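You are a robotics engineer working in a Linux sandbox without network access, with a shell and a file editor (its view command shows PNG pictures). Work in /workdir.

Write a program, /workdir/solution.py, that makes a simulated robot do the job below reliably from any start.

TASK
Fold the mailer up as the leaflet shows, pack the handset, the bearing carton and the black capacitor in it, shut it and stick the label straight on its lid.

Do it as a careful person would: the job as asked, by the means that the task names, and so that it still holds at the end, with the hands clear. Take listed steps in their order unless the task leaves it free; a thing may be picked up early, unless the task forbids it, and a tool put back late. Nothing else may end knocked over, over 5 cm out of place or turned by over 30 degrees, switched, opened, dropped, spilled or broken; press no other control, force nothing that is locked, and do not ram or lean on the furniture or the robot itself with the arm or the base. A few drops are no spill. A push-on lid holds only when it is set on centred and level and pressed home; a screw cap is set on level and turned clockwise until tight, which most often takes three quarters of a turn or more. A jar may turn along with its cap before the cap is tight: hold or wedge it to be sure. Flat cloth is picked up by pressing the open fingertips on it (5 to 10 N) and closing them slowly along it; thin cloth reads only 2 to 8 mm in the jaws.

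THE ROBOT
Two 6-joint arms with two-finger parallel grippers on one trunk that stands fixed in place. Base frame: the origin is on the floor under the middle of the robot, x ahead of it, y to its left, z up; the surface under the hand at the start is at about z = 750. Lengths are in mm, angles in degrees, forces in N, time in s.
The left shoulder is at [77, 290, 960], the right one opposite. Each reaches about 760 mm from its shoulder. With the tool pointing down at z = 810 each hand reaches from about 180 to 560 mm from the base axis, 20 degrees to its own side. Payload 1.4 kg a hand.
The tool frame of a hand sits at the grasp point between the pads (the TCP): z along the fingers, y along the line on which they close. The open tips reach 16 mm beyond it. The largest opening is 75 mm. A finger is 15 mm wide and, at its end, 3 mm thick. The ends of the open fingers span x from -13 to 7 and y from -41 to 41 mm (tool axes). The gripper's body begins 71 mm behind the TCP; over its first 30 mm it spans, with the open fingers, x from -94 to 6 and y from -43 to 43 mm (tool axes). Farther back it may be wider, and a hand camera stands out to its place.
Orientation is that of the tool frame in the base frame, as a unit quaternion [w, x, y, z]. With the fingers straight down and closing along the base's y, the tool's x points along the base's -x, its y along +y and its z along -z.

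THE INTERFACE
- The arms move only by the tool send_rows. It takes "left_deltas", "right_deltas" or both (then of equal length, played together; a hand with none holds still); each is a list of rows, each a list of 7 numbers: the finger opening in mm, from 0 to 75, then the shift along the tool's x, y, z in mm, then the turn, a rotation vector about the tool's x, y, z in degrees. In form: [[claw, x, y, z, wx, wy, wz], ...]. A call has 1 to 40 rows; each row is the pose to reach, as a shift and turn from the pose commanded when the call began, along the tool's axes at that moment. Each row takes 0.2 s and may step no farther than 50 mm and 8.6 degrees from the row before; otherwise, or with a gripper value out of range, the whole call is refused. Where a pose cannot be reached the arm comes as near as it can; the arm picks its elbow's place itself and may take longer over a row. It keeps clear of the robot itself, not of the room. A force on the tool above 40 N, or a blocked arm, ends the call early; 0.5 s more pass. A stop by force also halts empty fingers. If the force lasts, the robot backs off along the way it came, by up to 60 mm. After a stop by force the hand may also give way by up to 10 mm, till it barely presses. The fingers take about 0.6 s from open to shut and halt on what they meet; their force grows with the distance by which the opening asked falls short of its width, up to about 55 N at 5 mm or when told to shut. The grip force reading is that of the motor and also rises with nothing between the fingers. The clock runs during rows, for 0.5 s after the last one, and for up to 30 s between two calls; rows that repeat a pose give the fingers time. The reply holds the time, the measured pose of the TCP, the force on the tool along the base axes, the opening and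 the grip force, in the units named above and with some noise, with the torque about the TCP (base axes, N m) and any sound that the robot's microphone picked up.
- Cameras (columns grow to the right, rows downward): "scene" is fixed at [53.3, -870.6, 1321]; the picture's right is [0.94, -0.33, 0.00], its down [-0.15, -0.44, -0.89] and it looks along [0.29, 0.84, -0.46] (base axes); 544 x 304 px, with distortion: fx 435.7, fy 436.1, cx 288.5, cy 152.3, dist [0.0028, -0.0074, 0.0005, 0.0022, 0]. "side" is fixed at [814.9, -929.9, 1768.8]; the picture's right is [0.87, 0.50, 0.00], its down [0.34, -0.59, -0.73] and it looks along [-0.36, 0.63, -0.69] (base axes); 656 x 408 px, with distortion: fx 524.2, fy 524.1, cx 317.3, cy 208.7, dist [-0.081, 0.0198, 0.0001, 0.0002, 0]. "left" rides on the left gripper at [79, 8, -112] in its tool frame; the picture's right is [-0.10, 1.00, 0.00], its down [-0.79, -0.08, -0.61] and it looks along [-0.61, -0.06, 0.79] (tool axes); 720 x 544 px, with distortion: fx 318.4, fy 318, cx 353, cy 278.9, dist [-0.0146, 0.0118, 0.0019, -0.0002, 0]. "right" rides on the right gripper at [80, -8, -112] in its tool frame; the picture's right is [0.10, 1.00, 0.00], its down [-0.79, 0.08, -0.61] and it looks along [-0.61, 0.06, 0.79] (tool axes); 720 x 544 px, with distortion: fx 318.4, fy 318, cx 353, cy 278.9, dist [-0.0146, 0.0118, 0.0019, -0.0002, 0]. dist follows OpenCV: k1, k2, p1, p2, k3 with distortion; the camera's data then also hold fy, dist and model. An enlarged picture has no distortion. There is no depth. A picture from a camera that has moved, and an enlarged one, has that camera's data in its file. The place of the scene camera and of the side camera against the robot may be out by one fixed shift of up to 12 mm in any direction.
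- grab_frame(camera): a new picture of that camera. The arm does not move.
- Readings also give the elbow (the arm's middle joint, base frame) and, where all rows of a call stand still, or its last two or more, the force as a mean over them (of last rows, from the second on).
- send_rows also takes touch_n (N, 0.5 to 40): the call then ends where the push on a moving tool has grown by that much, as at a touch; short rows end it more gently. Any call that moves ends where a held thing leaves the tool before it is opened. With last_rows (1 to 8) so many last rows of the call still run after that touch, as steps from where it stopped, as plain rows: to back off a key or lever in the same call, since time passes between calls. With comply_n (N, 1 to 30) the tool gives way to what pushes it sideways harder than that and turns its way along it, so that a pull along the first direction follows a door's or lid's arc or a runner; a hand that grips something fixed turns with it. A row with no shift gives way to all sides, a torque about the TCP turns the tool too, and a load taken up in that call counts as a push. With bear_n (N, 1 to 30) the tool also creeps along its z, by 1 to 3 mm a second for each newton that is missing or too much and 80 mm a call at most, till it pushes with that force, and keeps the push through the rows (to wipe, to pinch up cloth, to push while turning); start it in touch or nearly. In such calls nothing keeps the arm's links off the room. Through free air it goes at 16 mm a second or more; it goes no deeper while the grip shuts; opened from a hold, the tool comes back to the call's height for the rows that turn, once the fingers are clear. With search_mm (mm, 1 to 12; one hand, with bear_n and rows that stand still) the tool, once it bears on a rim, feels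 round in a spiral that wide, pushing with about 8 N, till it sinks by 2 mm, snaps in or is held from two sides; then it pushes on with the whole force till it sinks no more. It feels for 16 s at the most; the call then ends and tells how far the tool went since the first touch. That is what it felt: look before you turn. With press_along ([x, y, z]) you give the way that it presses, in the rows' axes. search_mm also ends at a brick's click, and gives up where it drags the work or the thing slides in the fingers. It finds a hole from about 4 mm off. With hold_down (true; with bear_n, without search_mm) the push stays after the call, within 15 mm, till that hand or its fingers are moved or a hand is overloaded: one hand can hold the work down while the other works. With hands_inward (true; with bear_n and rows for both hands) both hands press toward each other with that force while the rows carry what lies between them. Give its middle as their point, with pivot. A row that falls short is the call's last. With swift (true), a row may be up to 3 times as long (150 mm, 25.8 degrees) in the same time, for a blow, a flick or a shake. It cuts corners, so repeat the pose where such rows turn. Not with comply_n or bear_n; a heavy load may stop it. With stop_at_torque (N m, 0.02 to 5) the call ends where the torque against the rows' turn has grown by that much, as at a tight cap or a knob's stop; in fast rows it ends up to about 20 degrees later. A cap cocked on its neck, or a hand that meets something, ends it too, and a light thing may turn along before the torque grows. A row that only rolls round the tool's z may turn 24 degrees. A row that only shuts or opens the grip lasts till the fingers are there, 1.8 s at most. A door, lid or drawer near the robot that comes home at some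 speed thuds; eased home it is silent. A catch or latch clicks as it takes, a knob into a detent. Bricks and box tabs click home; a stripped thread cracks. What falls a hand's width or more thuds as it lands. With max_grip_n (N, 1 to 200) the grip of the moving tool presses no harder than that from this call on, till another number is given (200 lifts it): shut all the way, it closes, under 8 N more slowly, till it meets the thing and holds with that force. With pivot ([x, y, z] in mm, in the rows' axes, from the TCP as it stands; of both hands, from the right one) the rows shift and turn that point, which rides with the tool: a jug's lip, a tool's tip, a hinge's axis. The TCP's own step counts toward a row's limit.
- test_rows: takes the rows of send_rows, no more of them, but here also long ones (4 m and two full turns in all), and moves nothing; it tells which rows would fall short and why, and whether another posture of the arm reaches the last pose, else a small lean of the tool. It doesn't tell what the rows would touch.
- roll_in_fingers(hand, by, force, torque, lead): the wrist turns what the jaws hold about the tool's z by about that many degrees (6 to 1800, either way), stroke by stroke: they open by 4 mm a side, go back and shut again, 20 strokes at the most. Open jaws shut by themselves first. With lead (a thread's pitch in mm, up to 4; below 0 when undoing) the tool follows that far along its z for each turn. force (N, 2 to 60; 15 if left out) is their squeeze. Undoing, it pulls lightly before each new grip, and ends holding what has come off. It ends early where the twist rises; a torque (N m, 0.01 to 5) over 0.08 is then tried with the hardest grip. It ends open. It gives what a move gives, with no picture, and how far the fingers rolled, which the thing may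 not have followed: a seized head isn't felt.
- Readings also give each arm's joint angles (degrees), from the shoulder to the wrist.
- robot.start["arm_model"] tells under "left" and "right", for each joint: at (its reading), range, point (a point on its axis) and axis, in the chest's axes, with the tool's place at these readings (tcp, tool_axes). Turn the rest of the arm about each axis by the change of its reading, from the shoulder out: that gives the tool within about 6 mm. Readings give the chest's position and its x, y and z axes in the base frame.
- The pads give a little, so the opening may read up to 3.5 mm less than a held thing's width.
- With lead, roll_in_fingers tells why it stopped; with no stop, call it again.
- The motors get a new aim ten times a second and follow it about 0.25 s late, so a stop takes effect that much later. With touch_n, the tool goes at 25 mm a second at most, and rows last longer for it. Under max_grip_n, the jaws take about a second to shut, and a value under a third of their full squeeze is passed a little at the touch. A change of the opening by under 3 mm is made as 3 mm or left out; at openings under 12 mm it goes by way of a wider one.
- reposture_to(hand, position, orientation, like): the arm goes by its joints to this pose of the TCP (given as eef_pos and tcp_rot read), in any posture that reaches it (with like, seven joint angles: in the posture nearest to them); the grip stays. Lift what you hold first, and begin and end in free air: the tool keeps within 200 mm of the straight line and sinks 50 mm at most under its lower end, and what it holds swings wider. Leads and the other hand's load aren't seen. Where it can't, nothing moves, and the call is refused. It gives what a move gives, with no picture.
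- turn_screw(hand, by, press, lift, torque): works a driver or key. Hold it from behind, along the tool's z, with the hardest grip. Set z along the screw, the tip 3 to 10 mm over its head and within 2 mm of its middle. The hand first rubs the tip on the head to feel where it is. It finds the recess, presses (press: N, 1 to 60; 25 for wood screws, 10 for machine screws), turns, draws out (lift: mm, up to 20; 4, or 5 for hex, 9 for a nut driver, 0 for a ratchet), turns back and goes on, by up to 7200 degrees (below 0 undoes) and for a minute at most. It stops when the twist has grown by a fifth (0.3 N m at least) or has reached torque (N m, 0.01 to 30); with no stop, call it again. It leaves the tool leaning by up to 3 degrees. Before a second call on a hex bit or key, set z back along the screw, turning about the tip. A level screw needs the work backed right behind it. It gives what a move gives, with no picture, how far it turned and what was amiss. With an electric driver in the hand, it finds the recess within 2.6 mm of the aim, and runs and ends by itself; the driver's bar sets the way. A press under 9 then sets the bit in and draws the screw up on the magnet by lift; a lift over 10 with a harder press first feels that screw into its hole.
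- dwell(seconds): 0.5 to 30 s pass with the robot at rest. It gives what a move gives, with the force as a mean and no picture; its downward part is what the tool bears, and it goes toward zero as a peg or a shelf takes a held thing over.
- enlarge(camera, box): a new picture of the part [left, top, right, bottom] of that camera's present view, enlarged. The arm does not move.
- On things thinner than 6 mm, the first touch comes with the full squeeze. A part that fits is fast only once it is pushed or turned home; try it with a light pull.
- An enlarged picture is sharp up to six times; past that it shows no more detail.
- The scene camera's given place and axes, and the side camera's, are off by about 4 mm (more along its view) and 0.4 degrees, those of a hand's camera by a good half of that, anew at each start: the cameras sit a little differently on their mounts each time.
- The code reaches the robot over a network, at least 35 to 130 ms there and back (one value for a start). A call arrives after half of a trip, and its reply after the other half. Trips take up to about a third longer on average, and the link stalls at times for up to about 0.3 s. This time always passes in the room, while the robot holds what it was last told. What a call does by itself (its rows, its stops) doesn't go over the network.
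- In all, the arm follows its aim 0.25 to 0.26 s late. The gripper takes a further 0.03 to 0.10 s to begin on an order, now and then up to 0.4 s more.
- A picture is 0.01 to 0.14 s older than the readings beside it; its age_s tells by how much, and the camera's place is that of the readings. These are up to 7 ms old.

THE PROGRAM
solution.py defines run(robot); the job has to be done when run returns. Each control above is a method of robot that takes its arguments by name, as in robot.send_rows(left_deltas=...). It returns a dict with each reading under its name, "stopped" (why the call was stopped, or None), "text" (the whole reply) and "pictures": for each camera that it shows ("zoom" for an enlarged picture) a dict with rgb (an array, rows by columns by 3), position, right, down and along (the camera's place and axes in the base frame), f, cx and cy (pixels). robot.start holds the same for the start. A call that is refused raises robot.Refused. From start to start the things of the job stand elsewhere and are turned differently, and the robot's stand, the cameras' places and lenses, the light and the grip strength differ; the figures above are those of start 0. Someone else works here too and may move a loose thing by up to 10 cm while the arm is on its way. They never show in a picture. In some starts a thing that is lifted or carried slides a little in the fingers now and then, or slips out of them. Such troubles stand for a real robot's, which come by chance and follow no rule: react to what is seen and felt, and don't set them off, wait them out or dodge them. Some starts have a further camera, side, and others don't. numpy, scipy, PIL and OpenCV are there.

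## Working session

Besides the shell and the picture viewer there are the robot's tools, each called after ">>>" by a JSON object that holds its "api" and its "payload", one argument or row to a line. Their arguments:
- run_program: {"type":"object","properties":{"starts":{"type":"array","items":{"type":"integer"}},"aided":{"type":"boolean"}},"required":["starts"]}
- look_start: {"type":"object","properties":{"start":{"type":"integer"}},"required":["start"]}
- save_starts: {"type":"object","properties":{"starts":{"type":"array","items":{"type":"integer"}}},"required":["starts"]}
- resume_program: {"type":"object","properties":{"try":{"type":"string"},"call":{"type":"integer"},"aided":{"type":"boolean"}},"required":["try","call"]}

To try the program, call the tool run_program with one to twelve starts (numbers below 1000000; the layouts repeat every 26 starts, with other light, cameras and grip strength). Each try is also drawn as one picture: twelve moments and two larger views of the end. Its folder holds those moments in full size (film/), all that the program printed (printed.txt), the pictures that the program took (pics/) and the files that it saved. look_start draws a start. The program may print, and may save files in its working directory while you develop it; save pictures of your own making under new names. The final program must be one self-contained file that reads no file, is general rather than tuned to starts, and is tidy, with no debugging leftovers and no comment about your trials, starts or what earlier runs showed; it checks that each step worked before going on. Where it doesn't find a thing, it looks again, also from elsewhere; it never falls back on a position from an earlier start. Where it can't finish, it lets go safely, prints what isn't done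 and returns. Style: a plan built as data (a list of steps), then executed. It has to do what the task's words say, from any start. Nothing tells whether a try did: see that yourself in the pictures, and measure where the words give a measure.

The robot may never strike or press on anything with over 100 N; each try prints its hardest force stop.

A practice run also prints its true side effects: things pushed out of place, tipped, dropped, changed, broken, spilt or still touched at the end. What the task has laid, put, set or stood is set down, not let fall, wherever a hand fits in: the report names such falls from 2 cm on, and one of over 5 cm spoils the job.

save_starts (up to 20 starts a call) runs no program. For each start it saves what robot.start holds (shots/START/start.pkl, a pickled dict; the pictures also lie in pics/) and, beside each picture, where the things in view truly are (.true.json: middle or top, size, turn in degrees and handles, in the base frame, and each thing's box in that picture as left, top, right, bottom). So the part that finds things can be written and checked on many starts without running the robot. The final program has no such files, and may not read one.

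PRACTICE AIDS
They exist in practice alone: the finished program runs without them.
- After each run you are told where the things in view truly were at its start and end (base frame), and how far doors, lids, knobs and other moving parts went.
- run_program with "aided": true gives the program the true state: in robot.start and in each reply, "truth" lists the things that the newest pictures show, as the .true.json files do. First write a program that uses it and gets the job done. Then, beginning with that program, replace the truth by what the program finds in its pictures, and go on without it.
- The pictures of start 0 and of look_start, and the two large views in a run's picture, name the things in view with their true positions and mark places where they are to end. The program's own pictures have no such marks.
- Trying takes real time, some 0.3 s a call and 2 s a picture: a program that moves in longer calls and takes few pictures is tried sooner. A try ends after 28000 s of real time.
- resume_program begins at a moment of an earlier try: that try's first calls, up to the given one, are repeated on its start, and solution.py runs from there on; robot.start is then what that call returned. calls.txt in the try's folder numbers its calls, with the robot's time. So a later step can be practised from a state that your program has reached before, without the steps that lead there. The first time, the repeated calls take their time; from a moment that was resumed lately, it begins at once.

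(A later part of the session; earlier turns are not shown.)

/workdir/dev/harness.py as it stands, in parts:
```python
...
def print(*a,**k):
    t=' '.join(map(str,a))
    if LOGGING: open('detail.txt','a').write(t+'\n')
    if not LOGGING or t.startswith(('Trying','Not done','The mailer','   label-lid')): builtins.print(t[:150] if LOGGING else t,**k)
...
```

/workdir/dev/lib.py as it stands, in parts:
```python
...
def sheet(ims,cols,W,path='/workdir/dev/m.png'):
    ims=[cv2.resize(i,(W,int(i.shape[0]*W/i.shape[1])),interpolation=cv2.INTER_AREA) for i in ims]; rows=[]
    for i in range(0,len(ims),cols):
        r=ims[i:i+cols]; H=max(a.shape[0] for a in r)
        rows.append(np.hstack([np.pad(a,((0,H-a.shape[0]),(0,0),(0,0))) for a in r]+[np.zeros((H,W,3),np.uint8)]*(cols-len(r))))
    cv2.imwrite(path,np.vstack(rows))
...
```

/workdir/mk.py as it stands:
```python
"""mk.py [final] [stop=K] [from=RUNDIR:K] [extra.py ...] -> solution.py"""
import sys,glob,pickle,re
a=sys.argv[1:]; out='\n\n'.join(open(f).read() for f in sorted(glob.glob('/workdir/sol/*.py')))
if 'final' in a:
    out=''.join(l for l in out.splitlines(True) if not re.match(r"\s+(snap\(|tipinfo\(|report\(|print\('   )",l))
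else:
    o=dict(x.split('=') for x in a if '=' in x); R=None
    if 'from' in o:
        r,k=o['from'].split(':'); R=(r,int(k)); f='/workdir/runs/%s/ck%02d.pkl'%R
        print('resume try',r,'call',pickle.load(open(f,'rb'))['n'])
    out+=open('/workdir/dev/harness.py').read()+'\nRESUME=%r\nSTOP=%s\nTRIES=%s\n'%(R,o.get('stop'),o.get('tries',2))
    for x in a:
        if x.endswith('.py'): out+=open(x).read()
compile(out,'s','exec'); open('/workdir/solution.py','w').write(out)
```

View /workdir/dev/m.png

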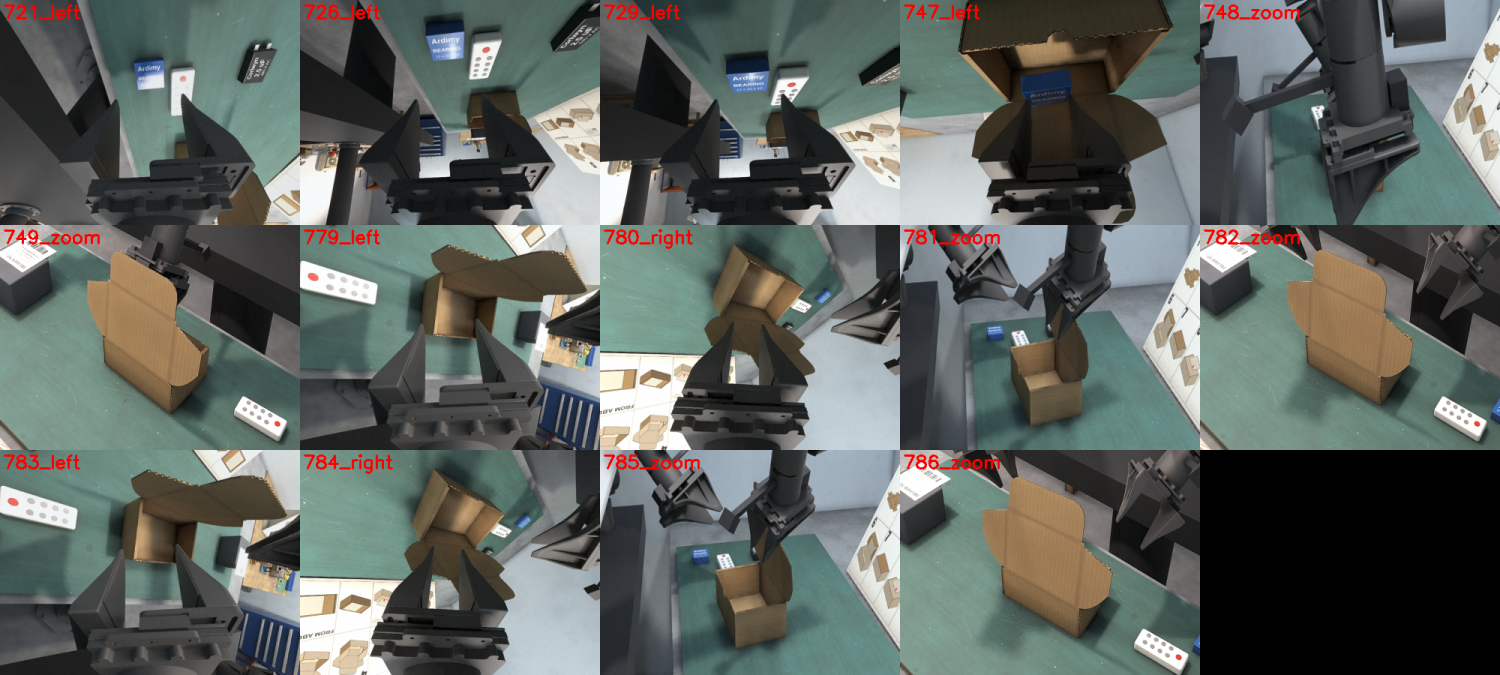

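```bash
cd /workdir && python3 mk.py tries=5 && sync
```

```text
(no output)
```

>>> {"api": "run_program", "payload": {
  "starts": [403,409,410,411,414,415,416,417],
  "aided": true
}}

```text
start 403: the program ran to its end; ended at 1068 s after 1229 calls; force stops 0; side effects: none; picture: runs/114_start403/film.png
truly, at the start (base frame, mm): mailer middle [387.0, -40.0, 763.0], turned -90.0 degrees; handset middle [440.0, 227.0, 770.0], turned -10.0 degrees; mailer inside top [391.0, -40.0, 764.0], turned -90.0 degrees; bearing carton middle [280.0, 280.0, 770.0], turned 50.0 degrees; black capacitor middle [284.0, 148.0, 771.0], turned 138.0 degrees; label middle [427.0, -360.0, 837.0], turned -90.0 degrees; mailer right front ear middle [302.0, -148.0, 763.0], turned to -0.0 degrees (shut 90.0, open 0.0); mailer right outer wall middle [387.0, -157.0, 763.0], turned to 0.0 degrees (shut 90.0, open 0.0); mailer front wall middle [300.0, -40.0, 763.0], turned to 0.0 degrees (shut 90.0, open 0.0); mailer right wall top middle [387.0, -190.0, 763.0], turned to -0.0 degrees (shut 90.0, open 0.0); mailer left front ear middle [302.0, 68.0, 763.0], turned to -0.0 degrees (shut 90.0, open 0.0); mailer right inner wall middle [387.0, -223.0, 763.0], turned to -0.0 degrees (shut 90.0, open 0.0); mailer left wall top middle [387.0, 110.0, 763.0], turned to -0.0 degrees (shut 90.0, open 0.0); mailer right back ear middle [472.0, -148.0, 763.0], turned to 0.0 degrees (shut 90.0, open 0.0); mailer left outer wall middle [387.0, 77.0, 763.0], turned to 0.0 degrees (shut 90.0, open 0.0); mailer left inner wall middle [387.0, 143.0, 763.0], turned to -0.0 degrees (shut 90.0, open 0.0)
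truly, at the end (base frame, mm): mailer middle [426.0, 26.0, 763.0], turned -89.0 degrees; handset middle [424.0, 28.0, 772.0], turned 91.0 degrees; mailer inside top [430.0, 26.0, 764.0], turned -89.0 degrees; bearing carton middle [423.0, -20.0, 772.0], turned 7.0 degrees; black capacitor middle [421.0, 72.0, 773.0], turned 172.0 degrees; label middle [424.0, 10.0, 824.0], turned -89.0 degrees; label feeder middle [460.0, -360.0, 799.0], turned -90.0 degrees; mailer left wall top middle [424.0, 110.0, 825.0], turned to 88.0 degrees (shut 90.0, open 0.0); mailer left front ear middle [392.0, 109.0, 793.0], turned to 89.5 degrees (shut 90.0, open 0.0); mailer left outer wall middle [424.0, 112.0, 794.0], turned to 89.6 degrees (shut 90.0, open 0.0); mailer left inner wall middle [424.0, 107.0, 795.0], turned to 91.4 degrees (shut 90.0, open 0.0); mailer left lid wing middle [424.0, 103.0, 800.0], turned to 91.6 degrees (shut 90.0, open 0.0); mailer left back ear middle [455.0, 111.0, 792.0], turned to 89.5 degrees (shut 90.0, open 0.0); mailer right wall top middle [428.0, -57.0, 825.0], turned to 87.8 degrees (shut 90.0, open 0.0); mailer right front ear middle [396.0, -58.0, 793.0], turned to 89.5 degrees (shut 90.0, open 0.0); mailer right outer wall middle [428.0, -60.0, 794.0], turned to 89.6 degrees (shut 90.0, open 0.0)
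truly, parts that move: mailer right front ear turns from 90 (shut) to 0 (open) degrees: -0 at the start, -1.8 to 152.5 on the way, 89.5 at the end; mailer right outer wall turns from 90 (shut) to 0 (open) degrees: 0 at the start, 0 to 90.4 on the way, 89.6 at the end; mailer front wall turns from 90 (shut) to 0 (open) degrees: 0 at the start, -5.7 to 143.2 on the way, 89.4 at the end; mailer right wall top turns from 90 (shut) to 0 (open) degrees: -0 at the start, -0 to 101 on the way, 87.8 at the end; mailer left front ear turns from 90 (shut) to 0 (open) degrees: -0 at the start, -6.4 to 152.5 on the way, 89.5 at the end; mailer right inner wall turns from 90 (shut) to 0 (open) degrees: -0 at the start, -0 to 103 on the way, 91.8 at the end; mailer left wall top turns from 90 (shut) to 0 (open) degrees: -0 at the start, -0 to 103.6 on the way, 88 at the end; mailer right back ear turns from 90 (shut) to 0 (open) degrees: 0 at the start, -3.4 to 157.6 on the way, 89.5 at the end
The mailer is folded, packed, shut and labelled.

start 409: the program ran to its end; ended at 1138 s after 1284 calls; force stops 0; side effects: none; picture: runs/114_start409/film.png
truly, at the start (base frame, mm): mailer middle [437.0, -90.0, 763.0], turned -90.0 degrees; handset middle [433.0, 202.0, 770.0], turned -135.0 degrees; mailer inside top [441.0, -90.0, 764.0], turned -90.0 degrees; bearing carton middle [314.0, 151.0, 770.0], turned -101.0 degrees; black capacitor middle [448.0, 286.0, 771.0], turned -33.0 degrees; label middle [477.0, -410.0, 837.0], turned -90.0 degrees; mailer front wall middle [350.0, -90.0, 763.0], turned to 0.0 degrees (shut 90.0, open 0.0); mailer right front ear middle [352.0, -198.0, 763.0], turned to -0.0 degrees (shut 90.0, open 0.0); mailer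 left front ear middle [352.0, 18.0, 763.0], turned to -0.0 degrees (shut 90.0, open 0.0); mailer right outer wall middle [437.0, -207.0, 763.0], turned to 0.0 degrees (shut 90.0, open 0.0); mailer right wall top middle [437.0, -240.0, 763.0], turned to -0.0 degrees (shut 90.0, open 0.0); mailer right inner wall middle [437.0, -273.0, 763.0], turned to -0.0 degrees (shut 90.0, open 0.0); mailer left outer wall middle [437.0, 27.0, 763.0], turned to 0.0 degrees (shut 90.0, open 0.0); mailer back wall middle [524.0, -90.0, 763.0], turned to -0.0 degrees (shut 90.0, open 0.0); packing board middle [519.0, -90.0, 756.0], turned -90.0 degrees; mailer left wall top middle [437.0, 60.0, 763.0], turned to -0.0 degrees (shut 90.0, open 0.0)
truly, at the end (base frame, mm): mailer middle [435.0, -36.0, 763.0], turned -91.0 degrees; handset middle [436.0, -32.0, 772.0], turned -90.0 degrees; mailer inside top [439.0, -36.0, 764.0], turned -91.0 degrees; bearing carton middle [435.0, -81.0, 772.0], turned 6.0 degrees; black capacitor middle [438.0, 12.0, 773.0], turned -10.0 degrees; label middle [433.0, -55.0, 825.0], turned -92.0 degrees; label feeder middle [511.0, -410.0, 799.0], turned -90.0 degrees; mailer right wall top middle [434.0, -120.0, 825.0], turned to 87.7 degrees (shut 90.0, open 0.0); mailer right front ear middle [402.0, -119.0, 793.0], turned to 89.5 degrees (shut 90.0, open 0.0); mailer right outer wall middle [434.0, -122.0, 794.0], turned to 89.6 degrees (shut 90.0, open 0.0); mailer right inner wall middle [434.0, -117.0, 795.0], turned to 92.0 degrees (shut 90.0, open 0.0); mailer right lid wing middle [434.0, -114.0, 800.0], turned to 88.7 degrees (shut 90.0, open 0.0); mailer right back ear middle [465.0, -120.0, 792.0], turned to 89.5 degrees (shut 90.0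, open 0.0); mailer left wall top middle [436.0, 48.0, 825.0], turned to 87.6 degrees (shut 90.0, open 0.0); mailer left front ear middle [404.0, 48.0, 793.0], turned to 89.5 degrees (shut 90.0, open 0.0); mailer left outer wall middle [436.0, 50.0, 794.0], turned to 89.6 degrees (shut 90.0, open 0.0)
truly, parts that move: mailer front wall turns from 90 (shut) to 0 (open) degrees: 0 at the start, -6.2 to 143.8 on the way, 89.4 at the end; mailer right front ear turns from 90 (shut) to 0 (open) degrees: -0 at the start, -1.6 to 152.9 on the way, 89.5 at the end; mailer left front ear turns from 90 (shut) to 0 (open) degrees: -0 at the start, -6.5 to 152 on the way, 89.5 at the end; mailer right outer wall turns from 90 (shut) to 0 (open) degrees: 0 at the start, 0 to 90.4 on the way, 89.6 at the end; mailer right wall top turns from 90 (shut) to 0 (open) degrees: -0 at the start, -0 to 100.7 on the way, 87.7 at the end; mailer right inner wall turns from 90 (shut) to 0 (open) degrees: -0 at the start, -0 to 107.6 on the way, 92 at the end; mailer left outer wall turns from 90 (shut) to 0 (open) degrees: 0 at the start, -0.2 to 90.4 on the way, 89.6 at the end; mailer back wall turns from 90 (shut) to 0 (open) degrees: -0 at the start, -0 to 133.6 on the way, 90.7 at the end
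The mailer is folded, packed, shut and labelled.

start 410: the program ran to its end; ended at 1152 s after 1300 calls; force stops 0; side effects: none; picture: runs/114_start410/film.png
truly, at the start (base frame, mm): mailer middle [396.0, -135.0, 763.0], turned -63.0 degrees; handset middle [462.0, 212.0, 770.0], turned 5.0 degrees; mailer inside top [400.0, -133.0, 764.0], turned -63.0 degrees; bearing carton middle [319.0, 127.0, 770.0], turned 109.0 degrees; black capacitor middle [275.0, 238.0, 771.0], turned 3.0 degrees; label middle [427.0, -460.0, 837.0], turned -90.0 degrees; mailer front wall middle [319.0, -174.0, 763.0], turned to 0.0 degrees (shut 90.0, open 0.0); mailer left inner wall middle [313.0, 29.0, 763.0], turned to -0.0 degrees (shut 90.0, open 0.0); mailer left front ear middle [271.0, -77.0, 763.0], turned to -0.0 degrees (shut 90.0, open 0.0); mailer left wall top middle [328.0, -1.0, 763.0], turned to -0.0 degrees (shut 90.0, open 0.0); mailer left outer wall middle [343.0, -30.0, 763.0], turned to 0.0 degrees (shut 90.0, open 0.0); mailer right front ear middle [369.0, -270.0, 763.0], turned to -0.0 degrees (shut 90.0, open 0.0); mailer right outer wall middle [449.0, -239.0, 763.0], turned to 0.0 degrees (shut 90.0, open 0.0); mailer left back ear middle [423.0, 0.0, 763.0], turned to 0.0 degrees (shut 90.0, open 0.0); packing board middle [469.0, -140.0, 756.0], turned -90.0 degrees; mailer back wall middle [474.0, -96.0, 763.0], turned to -0.0 degrees (shut 90.0, open 0.0)
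truly, at the end (base frame, mm): mailer middle [439.0, -50.0, 763.0], turned -92.0 degrees; handset middle [444.0, -44.0, 772.0], turned 87.0 degrees; mailer inside top [443.0, -50.0, 764.0], turned -92.0 degrees; bearing carton middle [436.0, -93.0, 772.0], turned -177.0 degrees; black capacitor middle [442.0, -1.0, 773.0], turned -9.0 degrees; label middle [436.0, -65.0, 824.0], turned -93.0 degrees; label feeder middle [460.0, -460.0, 799.0], turned -90.0 degrees; mailer right wall top middle [435.0, -133.0, 825.0], turned to 88.0 degrees (shut 90.0, open 0.0); mailer right front ear middle [404.0, -132.0, 793.0], turned to 89.5 degrees (shut 90.0, open 0.0); mailer right outer wall middle [435.0, -136.0, 794.0], turned to 89.6 degrees (shut 90.0, open 0.0); mailer right inner wall middle [435.0, -131.0, 795.0], turned to 91.7 degrees (shut 90.0, open 0.0); mailer right lid wing middle [436.0, -127.0, 800.0], turned to 89.7 degrees (shut 90.0, open 0.0); mailer left wall top middle [442.0, 34.0, 825.0], turned to 87.6 degrees (shut 90.0, open 0.0); mailer right back ear middle [466.0, -134.0, 792.0], turned to 89.5 degrees (shut 90.0, open 0.0); mailer left front ear middle [410.0, 35.0, 793.0], turned to 89.5 degrees (shut 90.0, open 0.0); mailer left outer wall middle [442.0, 36.0, 794.0], turned to 89.6 degrees (shut 90.0, open 0.0)
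truly, parts that move: mailer front wall turns from 90 (shut) to 0 (open) degrees: 0 at the start, -5 to 142.3 on the way, 89.4 at the end; mailer left inner wall turns from 90 (shut) to 0 (open) degrees: -0 at the start, -0 to 106.1 on the way, 91.7 at the end; mailer left front ear turns from 90 (shut) to 0 (open) degrees: -0 at the start, -5.3 to 154.9 on the way, 89.5 at the end; mailer left wall top turns from 90 (shut) to 0 (open) degrees: -0 at the start, -0 to 102.4 on the way, 87.6 at the end; mailer left outer wall turns from 90 (shut) to 0 (open) degrees: 0 at the start, -0.4 to 90.4 on the way, 89.6 at the end; mailer right front ear turns from 90 (shut) to 0 (open) degrees: -0 at the start, -1.6 to 150 on the way, 89.5 at the end; mailer right outer wall turns from 90 (shut) to 0 (open) degrees: 0 at the start, 0 to 90.4 on the way, 89.6 at the end; mailer left back ear turns from 90 (shut) to 0 (open) degrees: 0 at the start, -12.5 to 151.4 on the way, 89.5 at the end
The mailer is folded, packed, shut and labelled.

start 411: the program ran to its end; ended at 1045 s after 1220 calls; force stops 0; side effects: none; picture: runs/114_start411/film.png
truly, at the start (base frame, mm): mailer middle [387.0, 10.0, 763.0], turned -90.0 degrees; handset middle [487.0, 332.0, 770.0], turned -6.0 degrees; mailer inside top [391.0, 10.0, 764.0], turned -90.0 degrees; bearing carton middle [299.0, 359.0, 770.0], turned -77.0 degrees; black capacitor middle [472.0, 244.0, 771.0], turned 176.0 degrees; label middle [427.0, -310.0, 837.0], turned -90.0 degrees; mailer left inner wall middle [387.0, 193.0, 763.0], turned to -0.0 degrees (shut 90.0, open 0.0); mailer left wall top middle [387.0, 160.0, 763.0], turned to -0.0 degrees (shut 90.0, open 0.0); mailer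 left front ear middle [302.0, 118.0, 763.0], turned to -0.0 degrees (shut 90.0, open 0.0); mailer left outer wall middle [387.0, 127.0, 763.0], turned to 0.0 degrees (shut 90.0, open 0.0); label feeder middle [460.0, -310.0, 799.0], turned -90.0 degrees; mailer left back ear middle [472.0, 118.0, 763.0], turned to 0.0 degrees (shut 90.0, open 0.0); mailer front wall middle [300.0, 10.0, 763.0], turned to 0.0 degrees (shut 90.0, open 0.0); mailer right inner wall middle [387.0, -173.0, 763.0], turned to -0.0 degrees (shut 90.0, open 0.0); mailer right wall top middle [387.0, -140.0, 763.0], turned to -0.0 degrees (shut 90.0, open 0.0); mailer left lid wing middle [561.0, 111.0, 763.0], turned to 0.0 degrees (shut 90.0, open 0.0)
truly, at the end (base frame, mm): mailer middle [409.0, 1.0, 763.0], turned -90.0 degrees; mailer inside top [413.0, 1.0, 764.0], turned -90.0 degrees; bearing carton middle [404.0, -45.0, 772.0], turned -175.0 degrees; black capacitor middle [411.0, 48.0, 773.0], turned 168.0 degrees; label middle [406.0, -19.0, 824.0], turned -90.0 degrees; label feeder middle [460.0, -310.0, 799.0], turned -90.0 degrees; mailer left wall top middle [410.0, 85.0, 825.0], turned to 87.7 degrees (shut 90.0, open 0.0); mailer right wall top middle [409.0, -83.0, 825.0], turned to 87.4 degrees (shut 90.0, open 0.0); mailer left front ear middle [378.0, 85.0, 793.0], turned to 89.5 degrees (shut 90.0, open 0.0); mailer right front ear middle [378.0, -83.0, 793.0], turned to 89.5 degrees (shut 90.0, open 0.0); mailer left outer wall middle [410.0, 87.0, 794.0], turned to 89.6 degrees (shut 90.0, open 0.0); mailer right outer wall middle [409.0, -85.0, 794.0], turned to 89.6 degrees (shut 90.0, open 0.0); mailer left inner wall middle [410.0, 82.0, 795.0], turned to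 91.6 degrees (shut 90.0, open 0.0); mailer right inner wall middle [409.0, -80.0, 795.0], turned to 92.4 degrees (shut 90.0, open 0.0); mailer right lid wing middle [409.0, -77.0, 800.0], turned to 88.7 degrees (shut 90.0, open 0.0); mailer left lid wing middle [409.0, 77.0, 800.0], turned to 93.1 degrees (shut 90.0, open 0.0)
truly, parts that move: mailer left inner wall turns from 90 (shut) to 0 (open) degrees: -0 at the start, -0 to 107.1 on the way, 91.6 at the end; mailer left wall top turns from 90 (shut) to 0 (open) degrees: -0 at the start, -0 to 101.8 on the way, 87.7 at the end; mailer left front ear turns from 90 (shut) to 0 (open) degrees: -0 at the start, -6.3 to 150.8 on the way, 89.5 at the end; mailer left outer wall turns from 90 (shut) to 0 (open) degrees: 0 at the start, -0.4 to 90.4 on the way, 89.6 at the end; mailer left back ear turns from 90 (shut) to 0 (open) degrees: 0 at the start, -13.5 to 149.4 on the way, 89.5 at the end; mailer front wall turns from 90 (shut) to 0 (open) degrees: 0 at the start, -5.1 to 143.2 on the way, 89.5 at the end; mailer right inner wall turns from 90 (shut) to 0 (open) degrees: -0 at the start, -0 to 107.2 on the way, 92.4 at the end; mailer right wall top turns from 90 (shut) to 0 (open) degrees: -0 at the start, -0 to 103.5 on the way, 87.4 at the end
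The mailer is folded, packed, shut and labelled.

start 414: the program ran to its end; ended at 1053 s after 1198 calls; force stops 0; side effects: none; picture: runs/114_start414/film.png
truly, at the start (base frame, mm): mailer middle [487.0, 10.0, 763.0], turned -90.0 degrees; handset middle [548.0, 301.0, 770.0], turned 175.0 degrees; mailer inside top [491.0, 10.0, 764.0], turned -90.0 degrees; bearing carton middle [364.0, 267.0, 770.0], turned 134.0 degrees; black capacitor middle [411.0, 388.0, 771.0], turned -117.0 degrees; label middle [527.0, -310.0, 837.0], turned -90.0 degrees; mailer right front ear middle [402.0, -98.0, 763.0], turned to -0.0 degrees (shut 90.0, open 0.0); mailer front wall middle [400.0, 10.0, 763.0], turned to 0.0 degrees (shut 90.0, open 0.0); mailer right outer wall middle [487.0, -107.0, 763.0], turned to 0.0 degrees (shut 90.0, open 0.0); mailer left front ear middle [402.0, 118.0, 763.0], turned to -0.0 degrees (shut 90.0, open 0.0); mailer right wall top middle [487.0, -140.0, 763.0], turned to -0.0 degrees (shut 90.0, open 0.0); mailer right inner wall middle [487.0, -173.0, 763.0], turned to -0.0 degrees (shut 90.0, open 0.0); mailer left outer wall middle [487.0, 127.0, 763.0], turned to 0.0 degrees (shut 90.0, open 0.0); mailer right back ear middle [572.0, -98.0, 763.0], turned to 0.0 degrees (shut 90.0, open 0.0); mailer left wall top middle [487.0, 160.0, 763.0], turned to -0.0 degrees (shut 90.0, open 0.0); packing board middle [569.0, 10.0, 756.0], turned -90.0 degrees
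truly, at the end (base frame, mm): mailer middle [428.0, -1.0, 763.0], turned -90.0 degrees; handset middle [426.0, 3.0, 772.0], turned 90.0 degrees; mailer inside top [432.0, -1.0, 764.0], turned -90.0 degrees; bearing carton middle [426.0, -45.0, 772.0], turned -174.0 degrees; black capacitor middle [424.0, 48.0, 773.0], turned 172.0 degrees; label middle [426.0, -18.0, 824.0], turned -90.0 degrees; label feeder middle [560.0, -310.0, 799.0], turned -90.0 degrees; mailer right wall top middle [427.0, -84.0, 825.0], turned to 87.7 degrees (shut 90.0, open 0.0); mailer left wall top middle [428.0, 83.0, 825.0], turned to 87.8 degrees (shut 90.0, open 0.0); mailer right front ear middle [396.0, -84.0, 793.0], turned to 89.5 degrees (shut 90.0, open 0.0); mailer left front ear middle [396.0, 83.0, 793.0], turned to 89.5 degrees (shut 90.0, open 0.0); mailer right outer wall middle [427.0, -87.0, 794.0], turned to 89.6 degrees (shut 90.0, open 0.0); mailer left outer wall middle [428.0, 85.0, 794.0], turned to 89.6 degrees (shut 90.0, open 0.0); mailer right inner wall middle [428.0, -82.0, 795.0], turned to 91.9 degrees (shut 90.0, open 0.0); mailer right lid wing middle [427.0, -79.0, 800.0], turned to 88.7 degrees (shut 90.0, open 0.0); mailer left inner wall middle [428.0, 80.0, 795.0], turned to 91.5 degrees (shut 90.0, open 0.0)
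truly, parts that move: mailer right front ear turns from 90 (shut) to 0 (open) degrees: -0 at the start, -0.9 to 151.1 on the way, 89.5 at the end; mailer front wall turns from 90 (shut) to 0 (open) degrees: 0 at the start, -5.3 to 143.4 on the way, 89.3 at the end; mailer right outer wall turns from 90 (shut) to 0 (open) degrees: 0 at the start, 0 to 90.4 on the way, 89.6 at the end; mailer left front ear turns from 90 (shut) to 0 (open) degrees: -0 at the start, -6.4 to 153.6 on the way, 89.5 at the end; mailer right wall top turns from 90 (shut) to 0 (open) degrees: -0 at the start, -0 to 100.8 on the way, 87.7 at the end; mailer right inner wall turns from 90 (shut) to 0 (open) degrees: -0 at the start, -0 to 102.7 on the way, 91.9 at the end; mailer left outer wall turns from 90 (shut) to 0 (open) degrees: 0 at the start, -0.3 to 90.4 on the way, 89.6 at the end; mailer right back ear turns from 90 (shut) to 0 (open) degrees: 0 at the start, -4.3 to 156.8 on the way, 89.5 at the end
The mailer is folded, packed, shut and labelled.

start 415: the program ran to its end; ended at 1037 s after 1179 calls; force stops 0; side effects: none; picture: runs/114_start415/film.png
truly, at the start (base frame, mm): mailer middle [437.0, 10.0, 763.0], turned -90.0 degrees; handset middle [527.0, 304.0, 770.0], turned -57.0 degrees; mailer inside top [441.0, 10.0, 764.0], turned -90.0 degrees; bearing carton middle [377.0, 380.0, 770.0], turned 77.0 degrees; black capacitor middle [337.0, 230.0, 771.0], turned -14.0 degrees; label middle [477.0, -310.0, 837.0], turned -90.0 degrees; mailer left front ear middle [352.0, 118.0, 763.0], turned to -0.0 degrees (shut 90.0, open 0.0); mailer left inner wall middle [437.0, 193.0, 763.0], turned to -0.0 degrees (shut 90.0, open 0.0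); mailer left wall top middle [437.0, 160.0, 763.0], turned to -0.0 degrees (shut 90.0, open 0.0); mailer left outer wall middle [437.0, 127.0, 763.0], turned to 0.0 degrees (shut 90.0, open 0.0); mailer front wall middle [350.0, 10.0, 763.0], turned to 0.0 degrees (shut 90.0, open 0.0); mailer left back ear middle [522.0, 118.0, 763.0], turned to 0.0 degrees (shut 90.0, open 0.0); label feeder middle [510.0, -310.0, 799.0], turned -90.0 degrees; mailer back wall middle [524.0, 10.0, 763.0], turned to -0.0 degrees (shut 90.0, open 0.0); packing board middle [519.0, 10.0, 756.0], turned -90.0 degrees; mailer left lid wing middle [611.0, 111.0, 763.0], turned to 0.0 degrees (shut 90.0, open 0.0)
truly, at the end (base frame, mm): mailer middle [432.0, 2.0, 763.0], turned -88.0 degrees; handset middle [430.0, 3.0, 772.0], turned -89.0 degrees; mailer inside top [436.0, 2.0, 764.0], turned -88.0 degrees; bearing carton middle [425.0, -49.0, 772.0], turned 8.0 degrees; black capacitor middle [433.0, 48.0, 773.0], turned -5.0 degrees; label middle [432.0, -14.0, 824.0], turned -88.0 degrees; label feeder middle [510.0, -310.0, 799.0], turned -90.0 degrees; mailer left wall top middle [429.0, 85.0, 825.0], turned to 87.8 degrees (shut 90.0, open 0.0); mailer right wall top middle [435.0, -82.0, 825.0], turned to 87.4 degrees (shut 90.0, open 0.0); mailer left front ear middle [397.0, 84.0, 793.0], turned to 89.5 degrees (shut 90.0, open 0.0); mailer left outer wall middle [429.0, 88.0, 794.0], turned to 89.6 degrees (shut 90.0, open 0.0); mailer right front ear middle [404.0, -83.0, 793.0], turned to 89.5 degrees (shut 90.0, open 0.0); mailer left inner wall middle [429.0, 82.0, 795.0], turned to 91.5 degrees (shut 90.0, open 0.0); mailer left lid wing middle [429.0, 78.0, 800.0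], turned to 92.5 degrees (shut 90.0, open 0.0); mailer right outer wall middle [435.0, -84.0, 794.0], turned to 89.6 degrees (shut 90.0, open 0.0); mailer right inner wall middle [435.0, -79.0, 795.0], turned to 92.3 degrees (shut 90.0, open 0.0)
truly, parts that move: mailer left front ear turns from 90 (shut) to 0 (open) degrees: -0 at the start, -6.6 to 151.3 on the way, 89.5 at the end; mailer left inner wall turns from 90 (shut) to 0 (open) degrees: -0 at the start, -0 to 108.2 on the way, 91.5 at the end; mailer left wall top turns from 90 (shut) to 0 (open) degrees: -0 at the start, -0 to 103 on the way, 87.8 at the end; mailer left outer wall turns from 90 (shut) to 0 (open) degrees: 0 at the start, -0.3 to 90.4 on the way, 89.6 at the end; mailer front wall turns from 90 (shut) to 0 (open) degrees: 0 at the start, -5.8 to 143.8 on the way, 89.4 at the end; mailer left back ear turns from 90 (shut) to 0 (open) degrees: 0 at the start, -17 to 151 on the way, 89.5 at the end; mailer back wall turns from 90 (shut) to 0 (open) degrees: -0 at the start, -0 to 133.2 on the way, 90.9 at the end; mailer left lid wing turns from 90 (shut) to 0 (open) degrees: 0 at the start, -14.1 to 158.4 on the way, 92.5 at the end
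The mailer is folded, packed, shut and labelled.

start 416: the program ran to its end; ended at 1014 s after 1224 calls; force stops 0; side effects: none; picture: runs/114_start416/film.png
truly, at the start (base frame, mm): mailer middle [337.0, -90.0, 763.0], turned -90.0 degrees; handset middle [257.0, 289.0, 770.0], turned 30.0 degrees; mailer inside top [341.0, -90.0, 764.0], turned -90.0 degrees; bearing carton middle [340.0, 298.0, 770.0], turned -171.0 degrees; black capacitor middle [414.0, 258.0, 771.0], turned 12.0 degrees; label middle [377.0, -410.0, 837.0], turned -90.0 degrees; mailer front wall middle [250.0, -90.0, 763.0], turned to 0.0 degrees (shut 90.0, open 0.0); mailer left front ear middle [252.0, 18.0, 763.0], turned to -0.0 degrees (shut 90.0, open 0.0); mailer left inner wall middle [337.0, 93.0, 763.0], turned to -0.0 degrees (shut 90.0, open 0.0); mailer left outer wall middle [337.0, 27.0, 763.0], turned to 0.0 degrees (shut 90.0, open 0.0); mailer left wall top middle [337.0, 60.0, 763.0], turned to -0.0 degrees (shut 90.0, open 0.0); mailer right front ear middle [252.0, -198.0, 763.0], turned to -0.0 degrees (shut 90.0, open 0.0); mailer back wall middle [424.0, -90.0, 763.0], turned to -0.0 degrees (shut 90.0, open 0.0); mailer right outer wall middle [337.0, -207.0, 763.0], turned to 0.0 degrees (shut 90.0, open 0.0); packing board middle [419.0, -90.0, 756.0], turned -90.0 degrees; mailer left back ear middle [422.0, 18.0, 763.0], turned to 0.0 degrees (shut 90.0, open 0.0)
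truly, at the end (base frame, mm): mailer middle [423.0, -23.0, 763.0], turned -92.0 degrees; handset middle [424.0, -20.0, 772.0], turned 88.0 degrees; mailer inside top [427.0, -23.0, 764.0], turned -92.0 degrees; bearing carton middle [420.0, -69.0, 772.0], turned -86.0 degrees; black capacitor middle [425.0, 24.0, 773.0], turned -8.0 degrees; label middle [422.0, -43.0, 824.0], turned -94.0 degrees; label feeder middle [410.0, -410.0, 799.0], turned -90.0 degrees; mailer right wall top middle [420.0, -106.0, 825.0], turned to 87.8 degrees (shut 90.0, open 0.0); mailer right front ear middle [389.0, -105.0, 793.0], turned to 89.5 degrees (shut 90.0, open 0.0); mailer right outer wall middle [420.0, -109.0, 794.0], turned to 89.6 degrees (shut 90.0, open 0.0); mailer right inner wall middle [420.0, -104.0, 795.0], turned to 91.9 degrees (shut 90.0, open 0.0); mailer right lid wing middle [421.0, -100.0, 800.0], turned to 89.4 degrees (shut 90.0, open 0.0); mailer left wall top middle [426.0, 61.0, 825.0], turned to 87.8 degrees (shut 90.0, open 0.0); mailer right back ear middle [451.0, -107.0, 792.0], turned to 89.5 degrees (shut 90.0, open 0.0); mailer left front ear middle [395.0, 62.0, 793.0], turned to 89.5 degrees (shut 90.0, open 0.0); mailer left outer wall middle [426.0, 63.0, 794.0], turned to 89.6 degrees (shut 90.0, open 0.0)
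truly, parts that move: mailer front wall turns from 90 (shut) to 0 (open) degrees: 0 at the start, -5.5 to 142.8 on the way, 89.4 at the end; mailer left front ear turns from 90 (shut) to 0 (open) degrees: -0 at the start, -5.8 to 152.3 on the way, 89.5 at the end; mailer left inner wall turns from 90 (shut) to 0 (open) degrees: -0 at the start, -0 to 107.8 on the way, 91.5 at the end; mailer left outer wall turns from 90 (shut) to 0 (open) degrees: 0 at the start, -0.5 to 90.4 on the way, 89.6 at the end; mailer left wall top turns from 90 (shut) to 0 (open) degrees: -0 at the start, -0 to 102.7 on the way, 87.8 at the end; mailer right front ear turns from 90 (shut) to 0 (open) degrees: -0 at the start, -0.9 to 153.1 on the way, 89.5 at the end; mailer back wall turns from 90 (shut) to 0 (open) degrees: -0 at the start, -0.2 to 130.3 on the way, 90.7 at the end; mailer right outer wall turns from 90 (shut) to 0 (open) degrees: 0 at the start, 0 to 90.4 on the way, 89.6 at the end
The mailer is folded, packed, shut and labelled.

start 417: the program ran to its end; ended at 1183 s after 1268 calls; force stops 0; side effects: none; picture: runs/114_start417/film.png
truly, at the start (base frame, mm): mailer middle [387.0, -48.0, 763.0], turned -90.0 degrees; handset middle [478.0, 202.0, 770.0], turned -55.0 degrees; mailer inside top [391.0, -48.0, 764.0], turned -90.0 degrees; bearing carton middle [275.0, 178.0, 770.0], turned 119.0 degrees; black capacitor middle [408.0, 296.0, 771.0], turned 101.0 degrees; label middle [427.0, -368.0, 837.0], turned -90.0 degrees; mailer right front ear middle [301.0, -156.0, 763.0], turned to -0.0 degrees (shut 90.0, open 0.0); mailer front wall middle [300.0, -48.0, 763.0], turned to 0.0 degrees (shut 90.0, open 0.0); mailer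 left front ear middle [301.0, 60.0, 763.0], turned to -0.0 degrees (shut 90.0, open 0.0); mailer left inner wall middle [386.0, 135.0, 763.0], turned to -0.0 degrees (shut 90.0, open 0.0); mailer right outer wall middle [387.0, -165.0, 763.0], turned to 0.0 degrees (shut 90.0, open 0.0); mailer left wall top middle [386.0, 102.0, 763.0], turned to -0.0 degrees (shut 90.0, open 0.0); mailer left outer wall middle [386.0, 69.0, 763.0], turned to 0.0 degrees (shut 90.0, open 0.0); mailer right wall top middle [387.0, -198.0, 763.0], turned to -0.0 degrees (shut 90.0, open 0.0); mailer right inner wall middle [387.0, -231.0, 763.0], turned to -0.0 degrees (shut 90.0, open 0.0); mailer right back ear middle [472.0, -156.0, 763.0], turned to 0.0 degrees (shut 90.0, open 0.0)
truly, at the end (base frame, mm): mailer middle [433.0, 23.0, 763.0], turned -90.0 degrees; handset middle [432.0, 23.0, 772.0], turned -90.0 degrees; mailer inside top [437.0, 23.0, 764.0], turned -90.0 degrees; bearing carton middle [428.0, -27.0, 772.0], turned -175.0 degrees; black capacitor middle [430.0, 68.0, 773.0], turned -5.0 degrees; label middle [432.0, 0.0, 824.0], turned -90.0 degrees; label feeder middle [460.0, -368.0, 799.0], turned -90.0 degrees; mailer left wall top middle [433.0, 106.0, 825.0], turned to 87.5 degrees (shut 90.0, open 0.0); mailer left front ear middle [401.0, 106.0, 793.0], turned to 89.5 degrees (shut 90.0, open 0.0); mailer left outer wall middle [433.0, 109.0, 794.0], turned to 89.6 degrees (shut 90.0, open 0.0); mailer left inner wall middle [433.0, 103.0, 795.0], turned to 91.8 degrees (shut 90.0, open 0.0); mailer left lid wing middle [432.0, 99.0, 800.0], turned to 93.9 degrees (shut 90.0, open 0.0); mailer left back ear middle [463.0, 106.0, 792.0], turned to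 89.5 degrees (shut 90.0, open 0.0); mailer right wall top middle [433.0, -61.0, 825.0], turned to 87.5 degrees (shut 90.0, open 0.0); mailer right front ear middle [401.0, -61.0, 793.0], turned to 89.5 degrees (shut 90.0, open 0.0); mailer right outer wall middle [433.0, -63.0, 794.0], turned to 89.6 degrees (shut 90.0, open 0.0)
truly, parts that move: mailer right front ear turns from 90 (shut) to 0 (open) degrees: -0 at the start, -1 to 153.3 on the way, 89.5 at the end; mailer front wall turns from 90 (shut) to 0 (open) degrees: 0 at the start, -5.4 to 142.8 on the way, 89.4 at the end; mailer left front ear turns from 90 (shut) to 0 (open) degrees: -0 at the start, -5.9 to 153.4 on the way, 89.5 at the end; mailer left inner wall turns from 90 (shut) to 0 (open) degrees: -0 at the start, -0 to 107.8 on the way, 91.8 at the end; mailer right outer wall turns from 90 (shut) to 0 (open) degrees: 0 at the start, 0 to 90.4 on the way, 89.6 at the end; mailer left wall top turns from 90 (shut) to 0 (open) degrees: -0 at the start, -0 to 100.6 on the way, 87.5 at the end; mailer left outer wall turns from 90 (shut) to 0 (open) degrees: 0 at the start, -0.4 to 90.4 on the way, 89.6 at the end; mailer right wall top turns from 90 (shut) to 0 (open) degrees: -0 at the start, -0 to 101.4 on the way, 87.5 at the end
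Trying to pack the black capacitor: stopped in row 7 (left hand): the held thing left the tool; the commanded pose is now the measured one
The mailer is folded, packed, shut and labelled.
```

```bash
cd /workdir; grep -n "LABEL_CREEP" sol/*.py; for d in runs/114*; do echo $(basename $d) $(grep "^   label \[" $d/detail.txt | sed 's/   label //; s/\] 0\.\(..\)[0-9]*/]\1/' | tr -s ' '); grep -h "CLIPPED\|FAILED" $d/detail.txt | cut -c1-200; done; grep -n "put_in bearing" -A12 runs/114_start403/detail.txt | cut -c1-200
```

```text
sol/86_label.py:6:LABEL_CREEP = (-2.5, -3.5, 0)      # the label creeps toward the fingers as it is let down
sol/86_label.py:93:        offset = pose(LABEL_CREEP) @ label_offset(cell, 14, 25)
114_start403 [ 1.8 -1.1 0.9]58 [ 3. 3.5 -0.4]59 [-2.8 2.6 -2. ]87
114_start409 [-6. -3. -0.5]59 [5. 2.9 0.2]59 [-1.4 2.6 -0.5]58 [6. 6.2 1. ]59 [-0.8 0.2 -1.8]93
114_start410 [-2.4 -0.9 -1. ]58 [4. 5.6 0.6]58 [ 1.5 2.2 -0.2]58 [ 3.2 3.4 -0.5]58 [-2.1 3.2 -1.2]85
   CLIPPED 265 right -2.1 q [  5.9  -3.9 169.1 -36.5  73.5  87.6] lead [0. 0. 0. 0. 0. 0.] ['carry_out', 'perform', 'go', 'raise_back_wall']
114_start411 [-4. -0.9 0.2]57 [ 4.2 4.5 -0.9]55 [0.1 3.8 0.8]58 [5.2 3. 0. ]56 [-3.1 -0.6 -1.8]91
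114_start414 [-3.6 -1.4 -0.2]59 [2.4 3.1 0.2]59 [-1.8 1.5 -0.6]91
114_start415 [-3.9 -3.1 0. ]60 [3.1 2.6 0.4]61 [-0.6 3.2 -2.5]86
114_start416 [-7.9 -1.6 0. ]53 [4.8 5. 0.4]53 [ 1.2 1.1 -1.8]53 [2.8 4.9 3.2]53 [-0.9 0.6 -2.4]78
114_start417 [-3.2 -5. -0.1]59 [4.8 4.4 0.8]59 [-0.9 2.9 -0.5]59 [5.4 5. 0.4]59 [-1.2 -4.4 -2.1]87
FAILED Slip('stopped in row 7 (left hand): the held thing left the tool; the commanded pose is now the measured one') ['put_in:2452', 'transfer:2366', 'approach:1185', 'travel:1167', 'drive:1102']
141:== 35 put_in bearing carton (call 668)
142-   [689 t613 gripped] M [423.8  24.5 763. ] yaw -0.3 (true [422.7  24.9 763. ] -0 tilt 0) front 89/89 back 89/89 lid 9/8 LFE 90/90 LBE 86/90 LO 90/90 LT 90/88 LI 86/92 RFE 88/? RBE 92/? RO 91/? RT
143-   [689 ] l tip(m) [-136.8  255.1    6.7] miss [-1.4  0.2  0.1] F [ 0.2 -0.6  1.2] w 43.7
144-   MOVED 691 bearing carton [281. 279. 771.] -> [279. 280. 801.] yaw 49.0 tilt 0
145-   MOVED 693 bearing carton [279. 280. 801.] -> [413.  16. 858.] yaw 0.0 tilt 1
146-   MOVED 700 bearing carton [415.  13. 859.] -> [415.  13. 798.] yaw 1.0 tilt 0
147-   MOVED 706 bearing carton [414.  13. 796.] -> [414.  13. 773.] yaw 0.0 tilt 0
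148-   [707 t625 set down] M [423.8  24.5 763. ] yaw -0.3 (true [422.7  24.9 763. ] -0 tilt 0) front 89/89 back 89/89 lid 9/? LFE 90/90 LBE 86/? LO 90/? LT 90/? LI 86/92 RFE 88/90 RBE 92/90 RO 91/90 R
149-   [707 ] l tip(m) [ -5.1 -14.7   8.5] miss [ 0.   0.8 -2.1] F [-0.1  0.3  4. ] w 43.7
150-   seen [ -6.2 -14.7   0.8]
151-   [714 t633 real 58 cpu 2] M [423.8  24.5 763. ] yaw -0.3 (true [422.7  24.9 763. ] -0 tilt 0) front 89/89 back 89/? lid 9/6 LFE 90/90 LBE 86/? LO 90/? LT 90/88 LI 86/? RFE 88/90 RBE 92/? RO 91/9
152-== 36 slide_over bearing carton (call 714)
153-   MOVED 720 bearing carton [415.  13. 772.] -> [417. -17. 772.] yaw 6.0 tilt 0
```

```bash
cd /workdir && cat > dev/e63.py <<'E'
exec(open('/workdir/dev/lib.py').read())
d='runs/113_start403/pics/'
sheet([cv2.imread(d+f+'.png') for f in ('729_left','747_left')],2,600)
print(open(d+'747_left.json').read()[:600])
E
python3 dev/e63.py; sed -n 729,765p runs/113_start403/calls.txt | tr '\n' ';'; grep -n "def approach" -A22 sol/50_cell.py; grep -n "def settle" -A14 sol/50_cell.py
```

```text
{"position": [280.8, 24.0, 916.5], "right": [0.0607, 0.9967, 0.0548], "down": [0.3152, -0.0713, 0.9463], "along": [0.9471, -0.0401, -0.3185], "f": 318.4, "cx": 353.0, "cy": 278.9, "fy": 318.0, "dist": [-0.0146, 0.0118, 0.0019, -0.0002, 0], "model": "radial", "age_s": 0.023}
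729 665.8 s send_rows;730 665.9 s grab_frame;731 666.0 s grab_frame;732 666.1 s enlarge;733 666.2 s enlarge;734 666.6 s grab_frame;735 666.7 s grab_frame;736 666.8 s enlarge;737 666.9 s enlarge;738 667.2 s test_rows;739 669.8 s send_rows;740 670.3 s test_rows;741 671.3 s send_rows;742 671.8 s test_rows;743 674.8 s send_rows;744 674.9 s grab_frame;745 675.0 s test_rows;746 676.2 s send_rows;747 676.3 s grab_frame;748 676.5 s test_rows;749 677.5 s send_rows;750 677.6 s test_rows;751 678.9 s send_rows;752 678.9 s test_rows;753 679.7 s send_rows;754 679.8 s test_rows;755 684.0 s send_rows;756 684.1 s test_rows;757 685.3 s send_rows;758 685.6 s test_rows;759 690.7 s send_rows;760 690.8 s grab_frame;761 691.0 s enlarge;762 691.1 s enlarge;763 691.3 s test_rows;764 692.1 s send_rows;765 692.2 s test_rows;328:    def approach(self, hand, T, opening=None, **options):
329-        """Go up to the mailer and, unless the other hand holds it, make sure that it is still there."""
330-        self.travel(hand, T, opening, **options)
331-        if not self.touches(OTHER[hand]):
332-            believed = self.mailer
333-            self.look([hand], floor_doubt=(10, 10, 0.3, 0.2, 0.2, 4))
334-            if np.greater(gap(believed.floor, self.mailer.floor), (9, 5)).any():
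335-                raise Trouble('the mailer has moved')
336-            self.mailer = believed
337-
338-    # -- sight
339-
340-    def view(self, camera):
341-        """A new picture with the robot left out of it; a fixed camera is enlarged on the mailer."""
342-        if camera in HANDS:
343-            picture = self.note(self.robot.grab_frame(camera=camera))['pictures'][camera]
344-            strain = abs(self.arms[camera].lead).max()      # a hand that presses is bent more than its readings tell
345-            view = View(picture, self.arms[camera].camera(), (1 + 0.4 * strain, 0.2 + 0.1 * strain))
346-        else:
347-            whole = View(self.fixed[camera])
348-            pixels = whole.project(self.mailer.cloud())
349-            half = whole.size * min(0.5, ((np.ptp(pixels, axis=0) / 2 + 22) / whole.size).max())
350-            middle = ((pixels.min(0) + pixels.max(0)) / 2).clip(half, whole.size - half)
280:    def settle(self, hand, within=1.0, tries=2):
281-        """Command beyond the goal by what the soft joints fall short."""
282-        arm = self.arms[hand]
283-        for _ in range(tries):
284-            miss = np.linalg.norm(self.miss(hand))
285-            if miss < within:
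286-                break
287-            if miss > HELD_UP:
288-                raise Trouble(f'the {hand} hand is held up by something')
289-            self.drive({hand: [(arm.goal, arm.lead + arm.goal - arm.joints)]})
290-
291-    def push_force(self, hand, direction):
292-        """The force along a direction that it takes to make up what the fingertips fall short."""
293-        torques = joint_torques(hand, self.arms[hand].goal, direction)
294-        return self.miss(hand) @ direction / (1000 * (torques ** 2 / STIFFNESS).sum())
```

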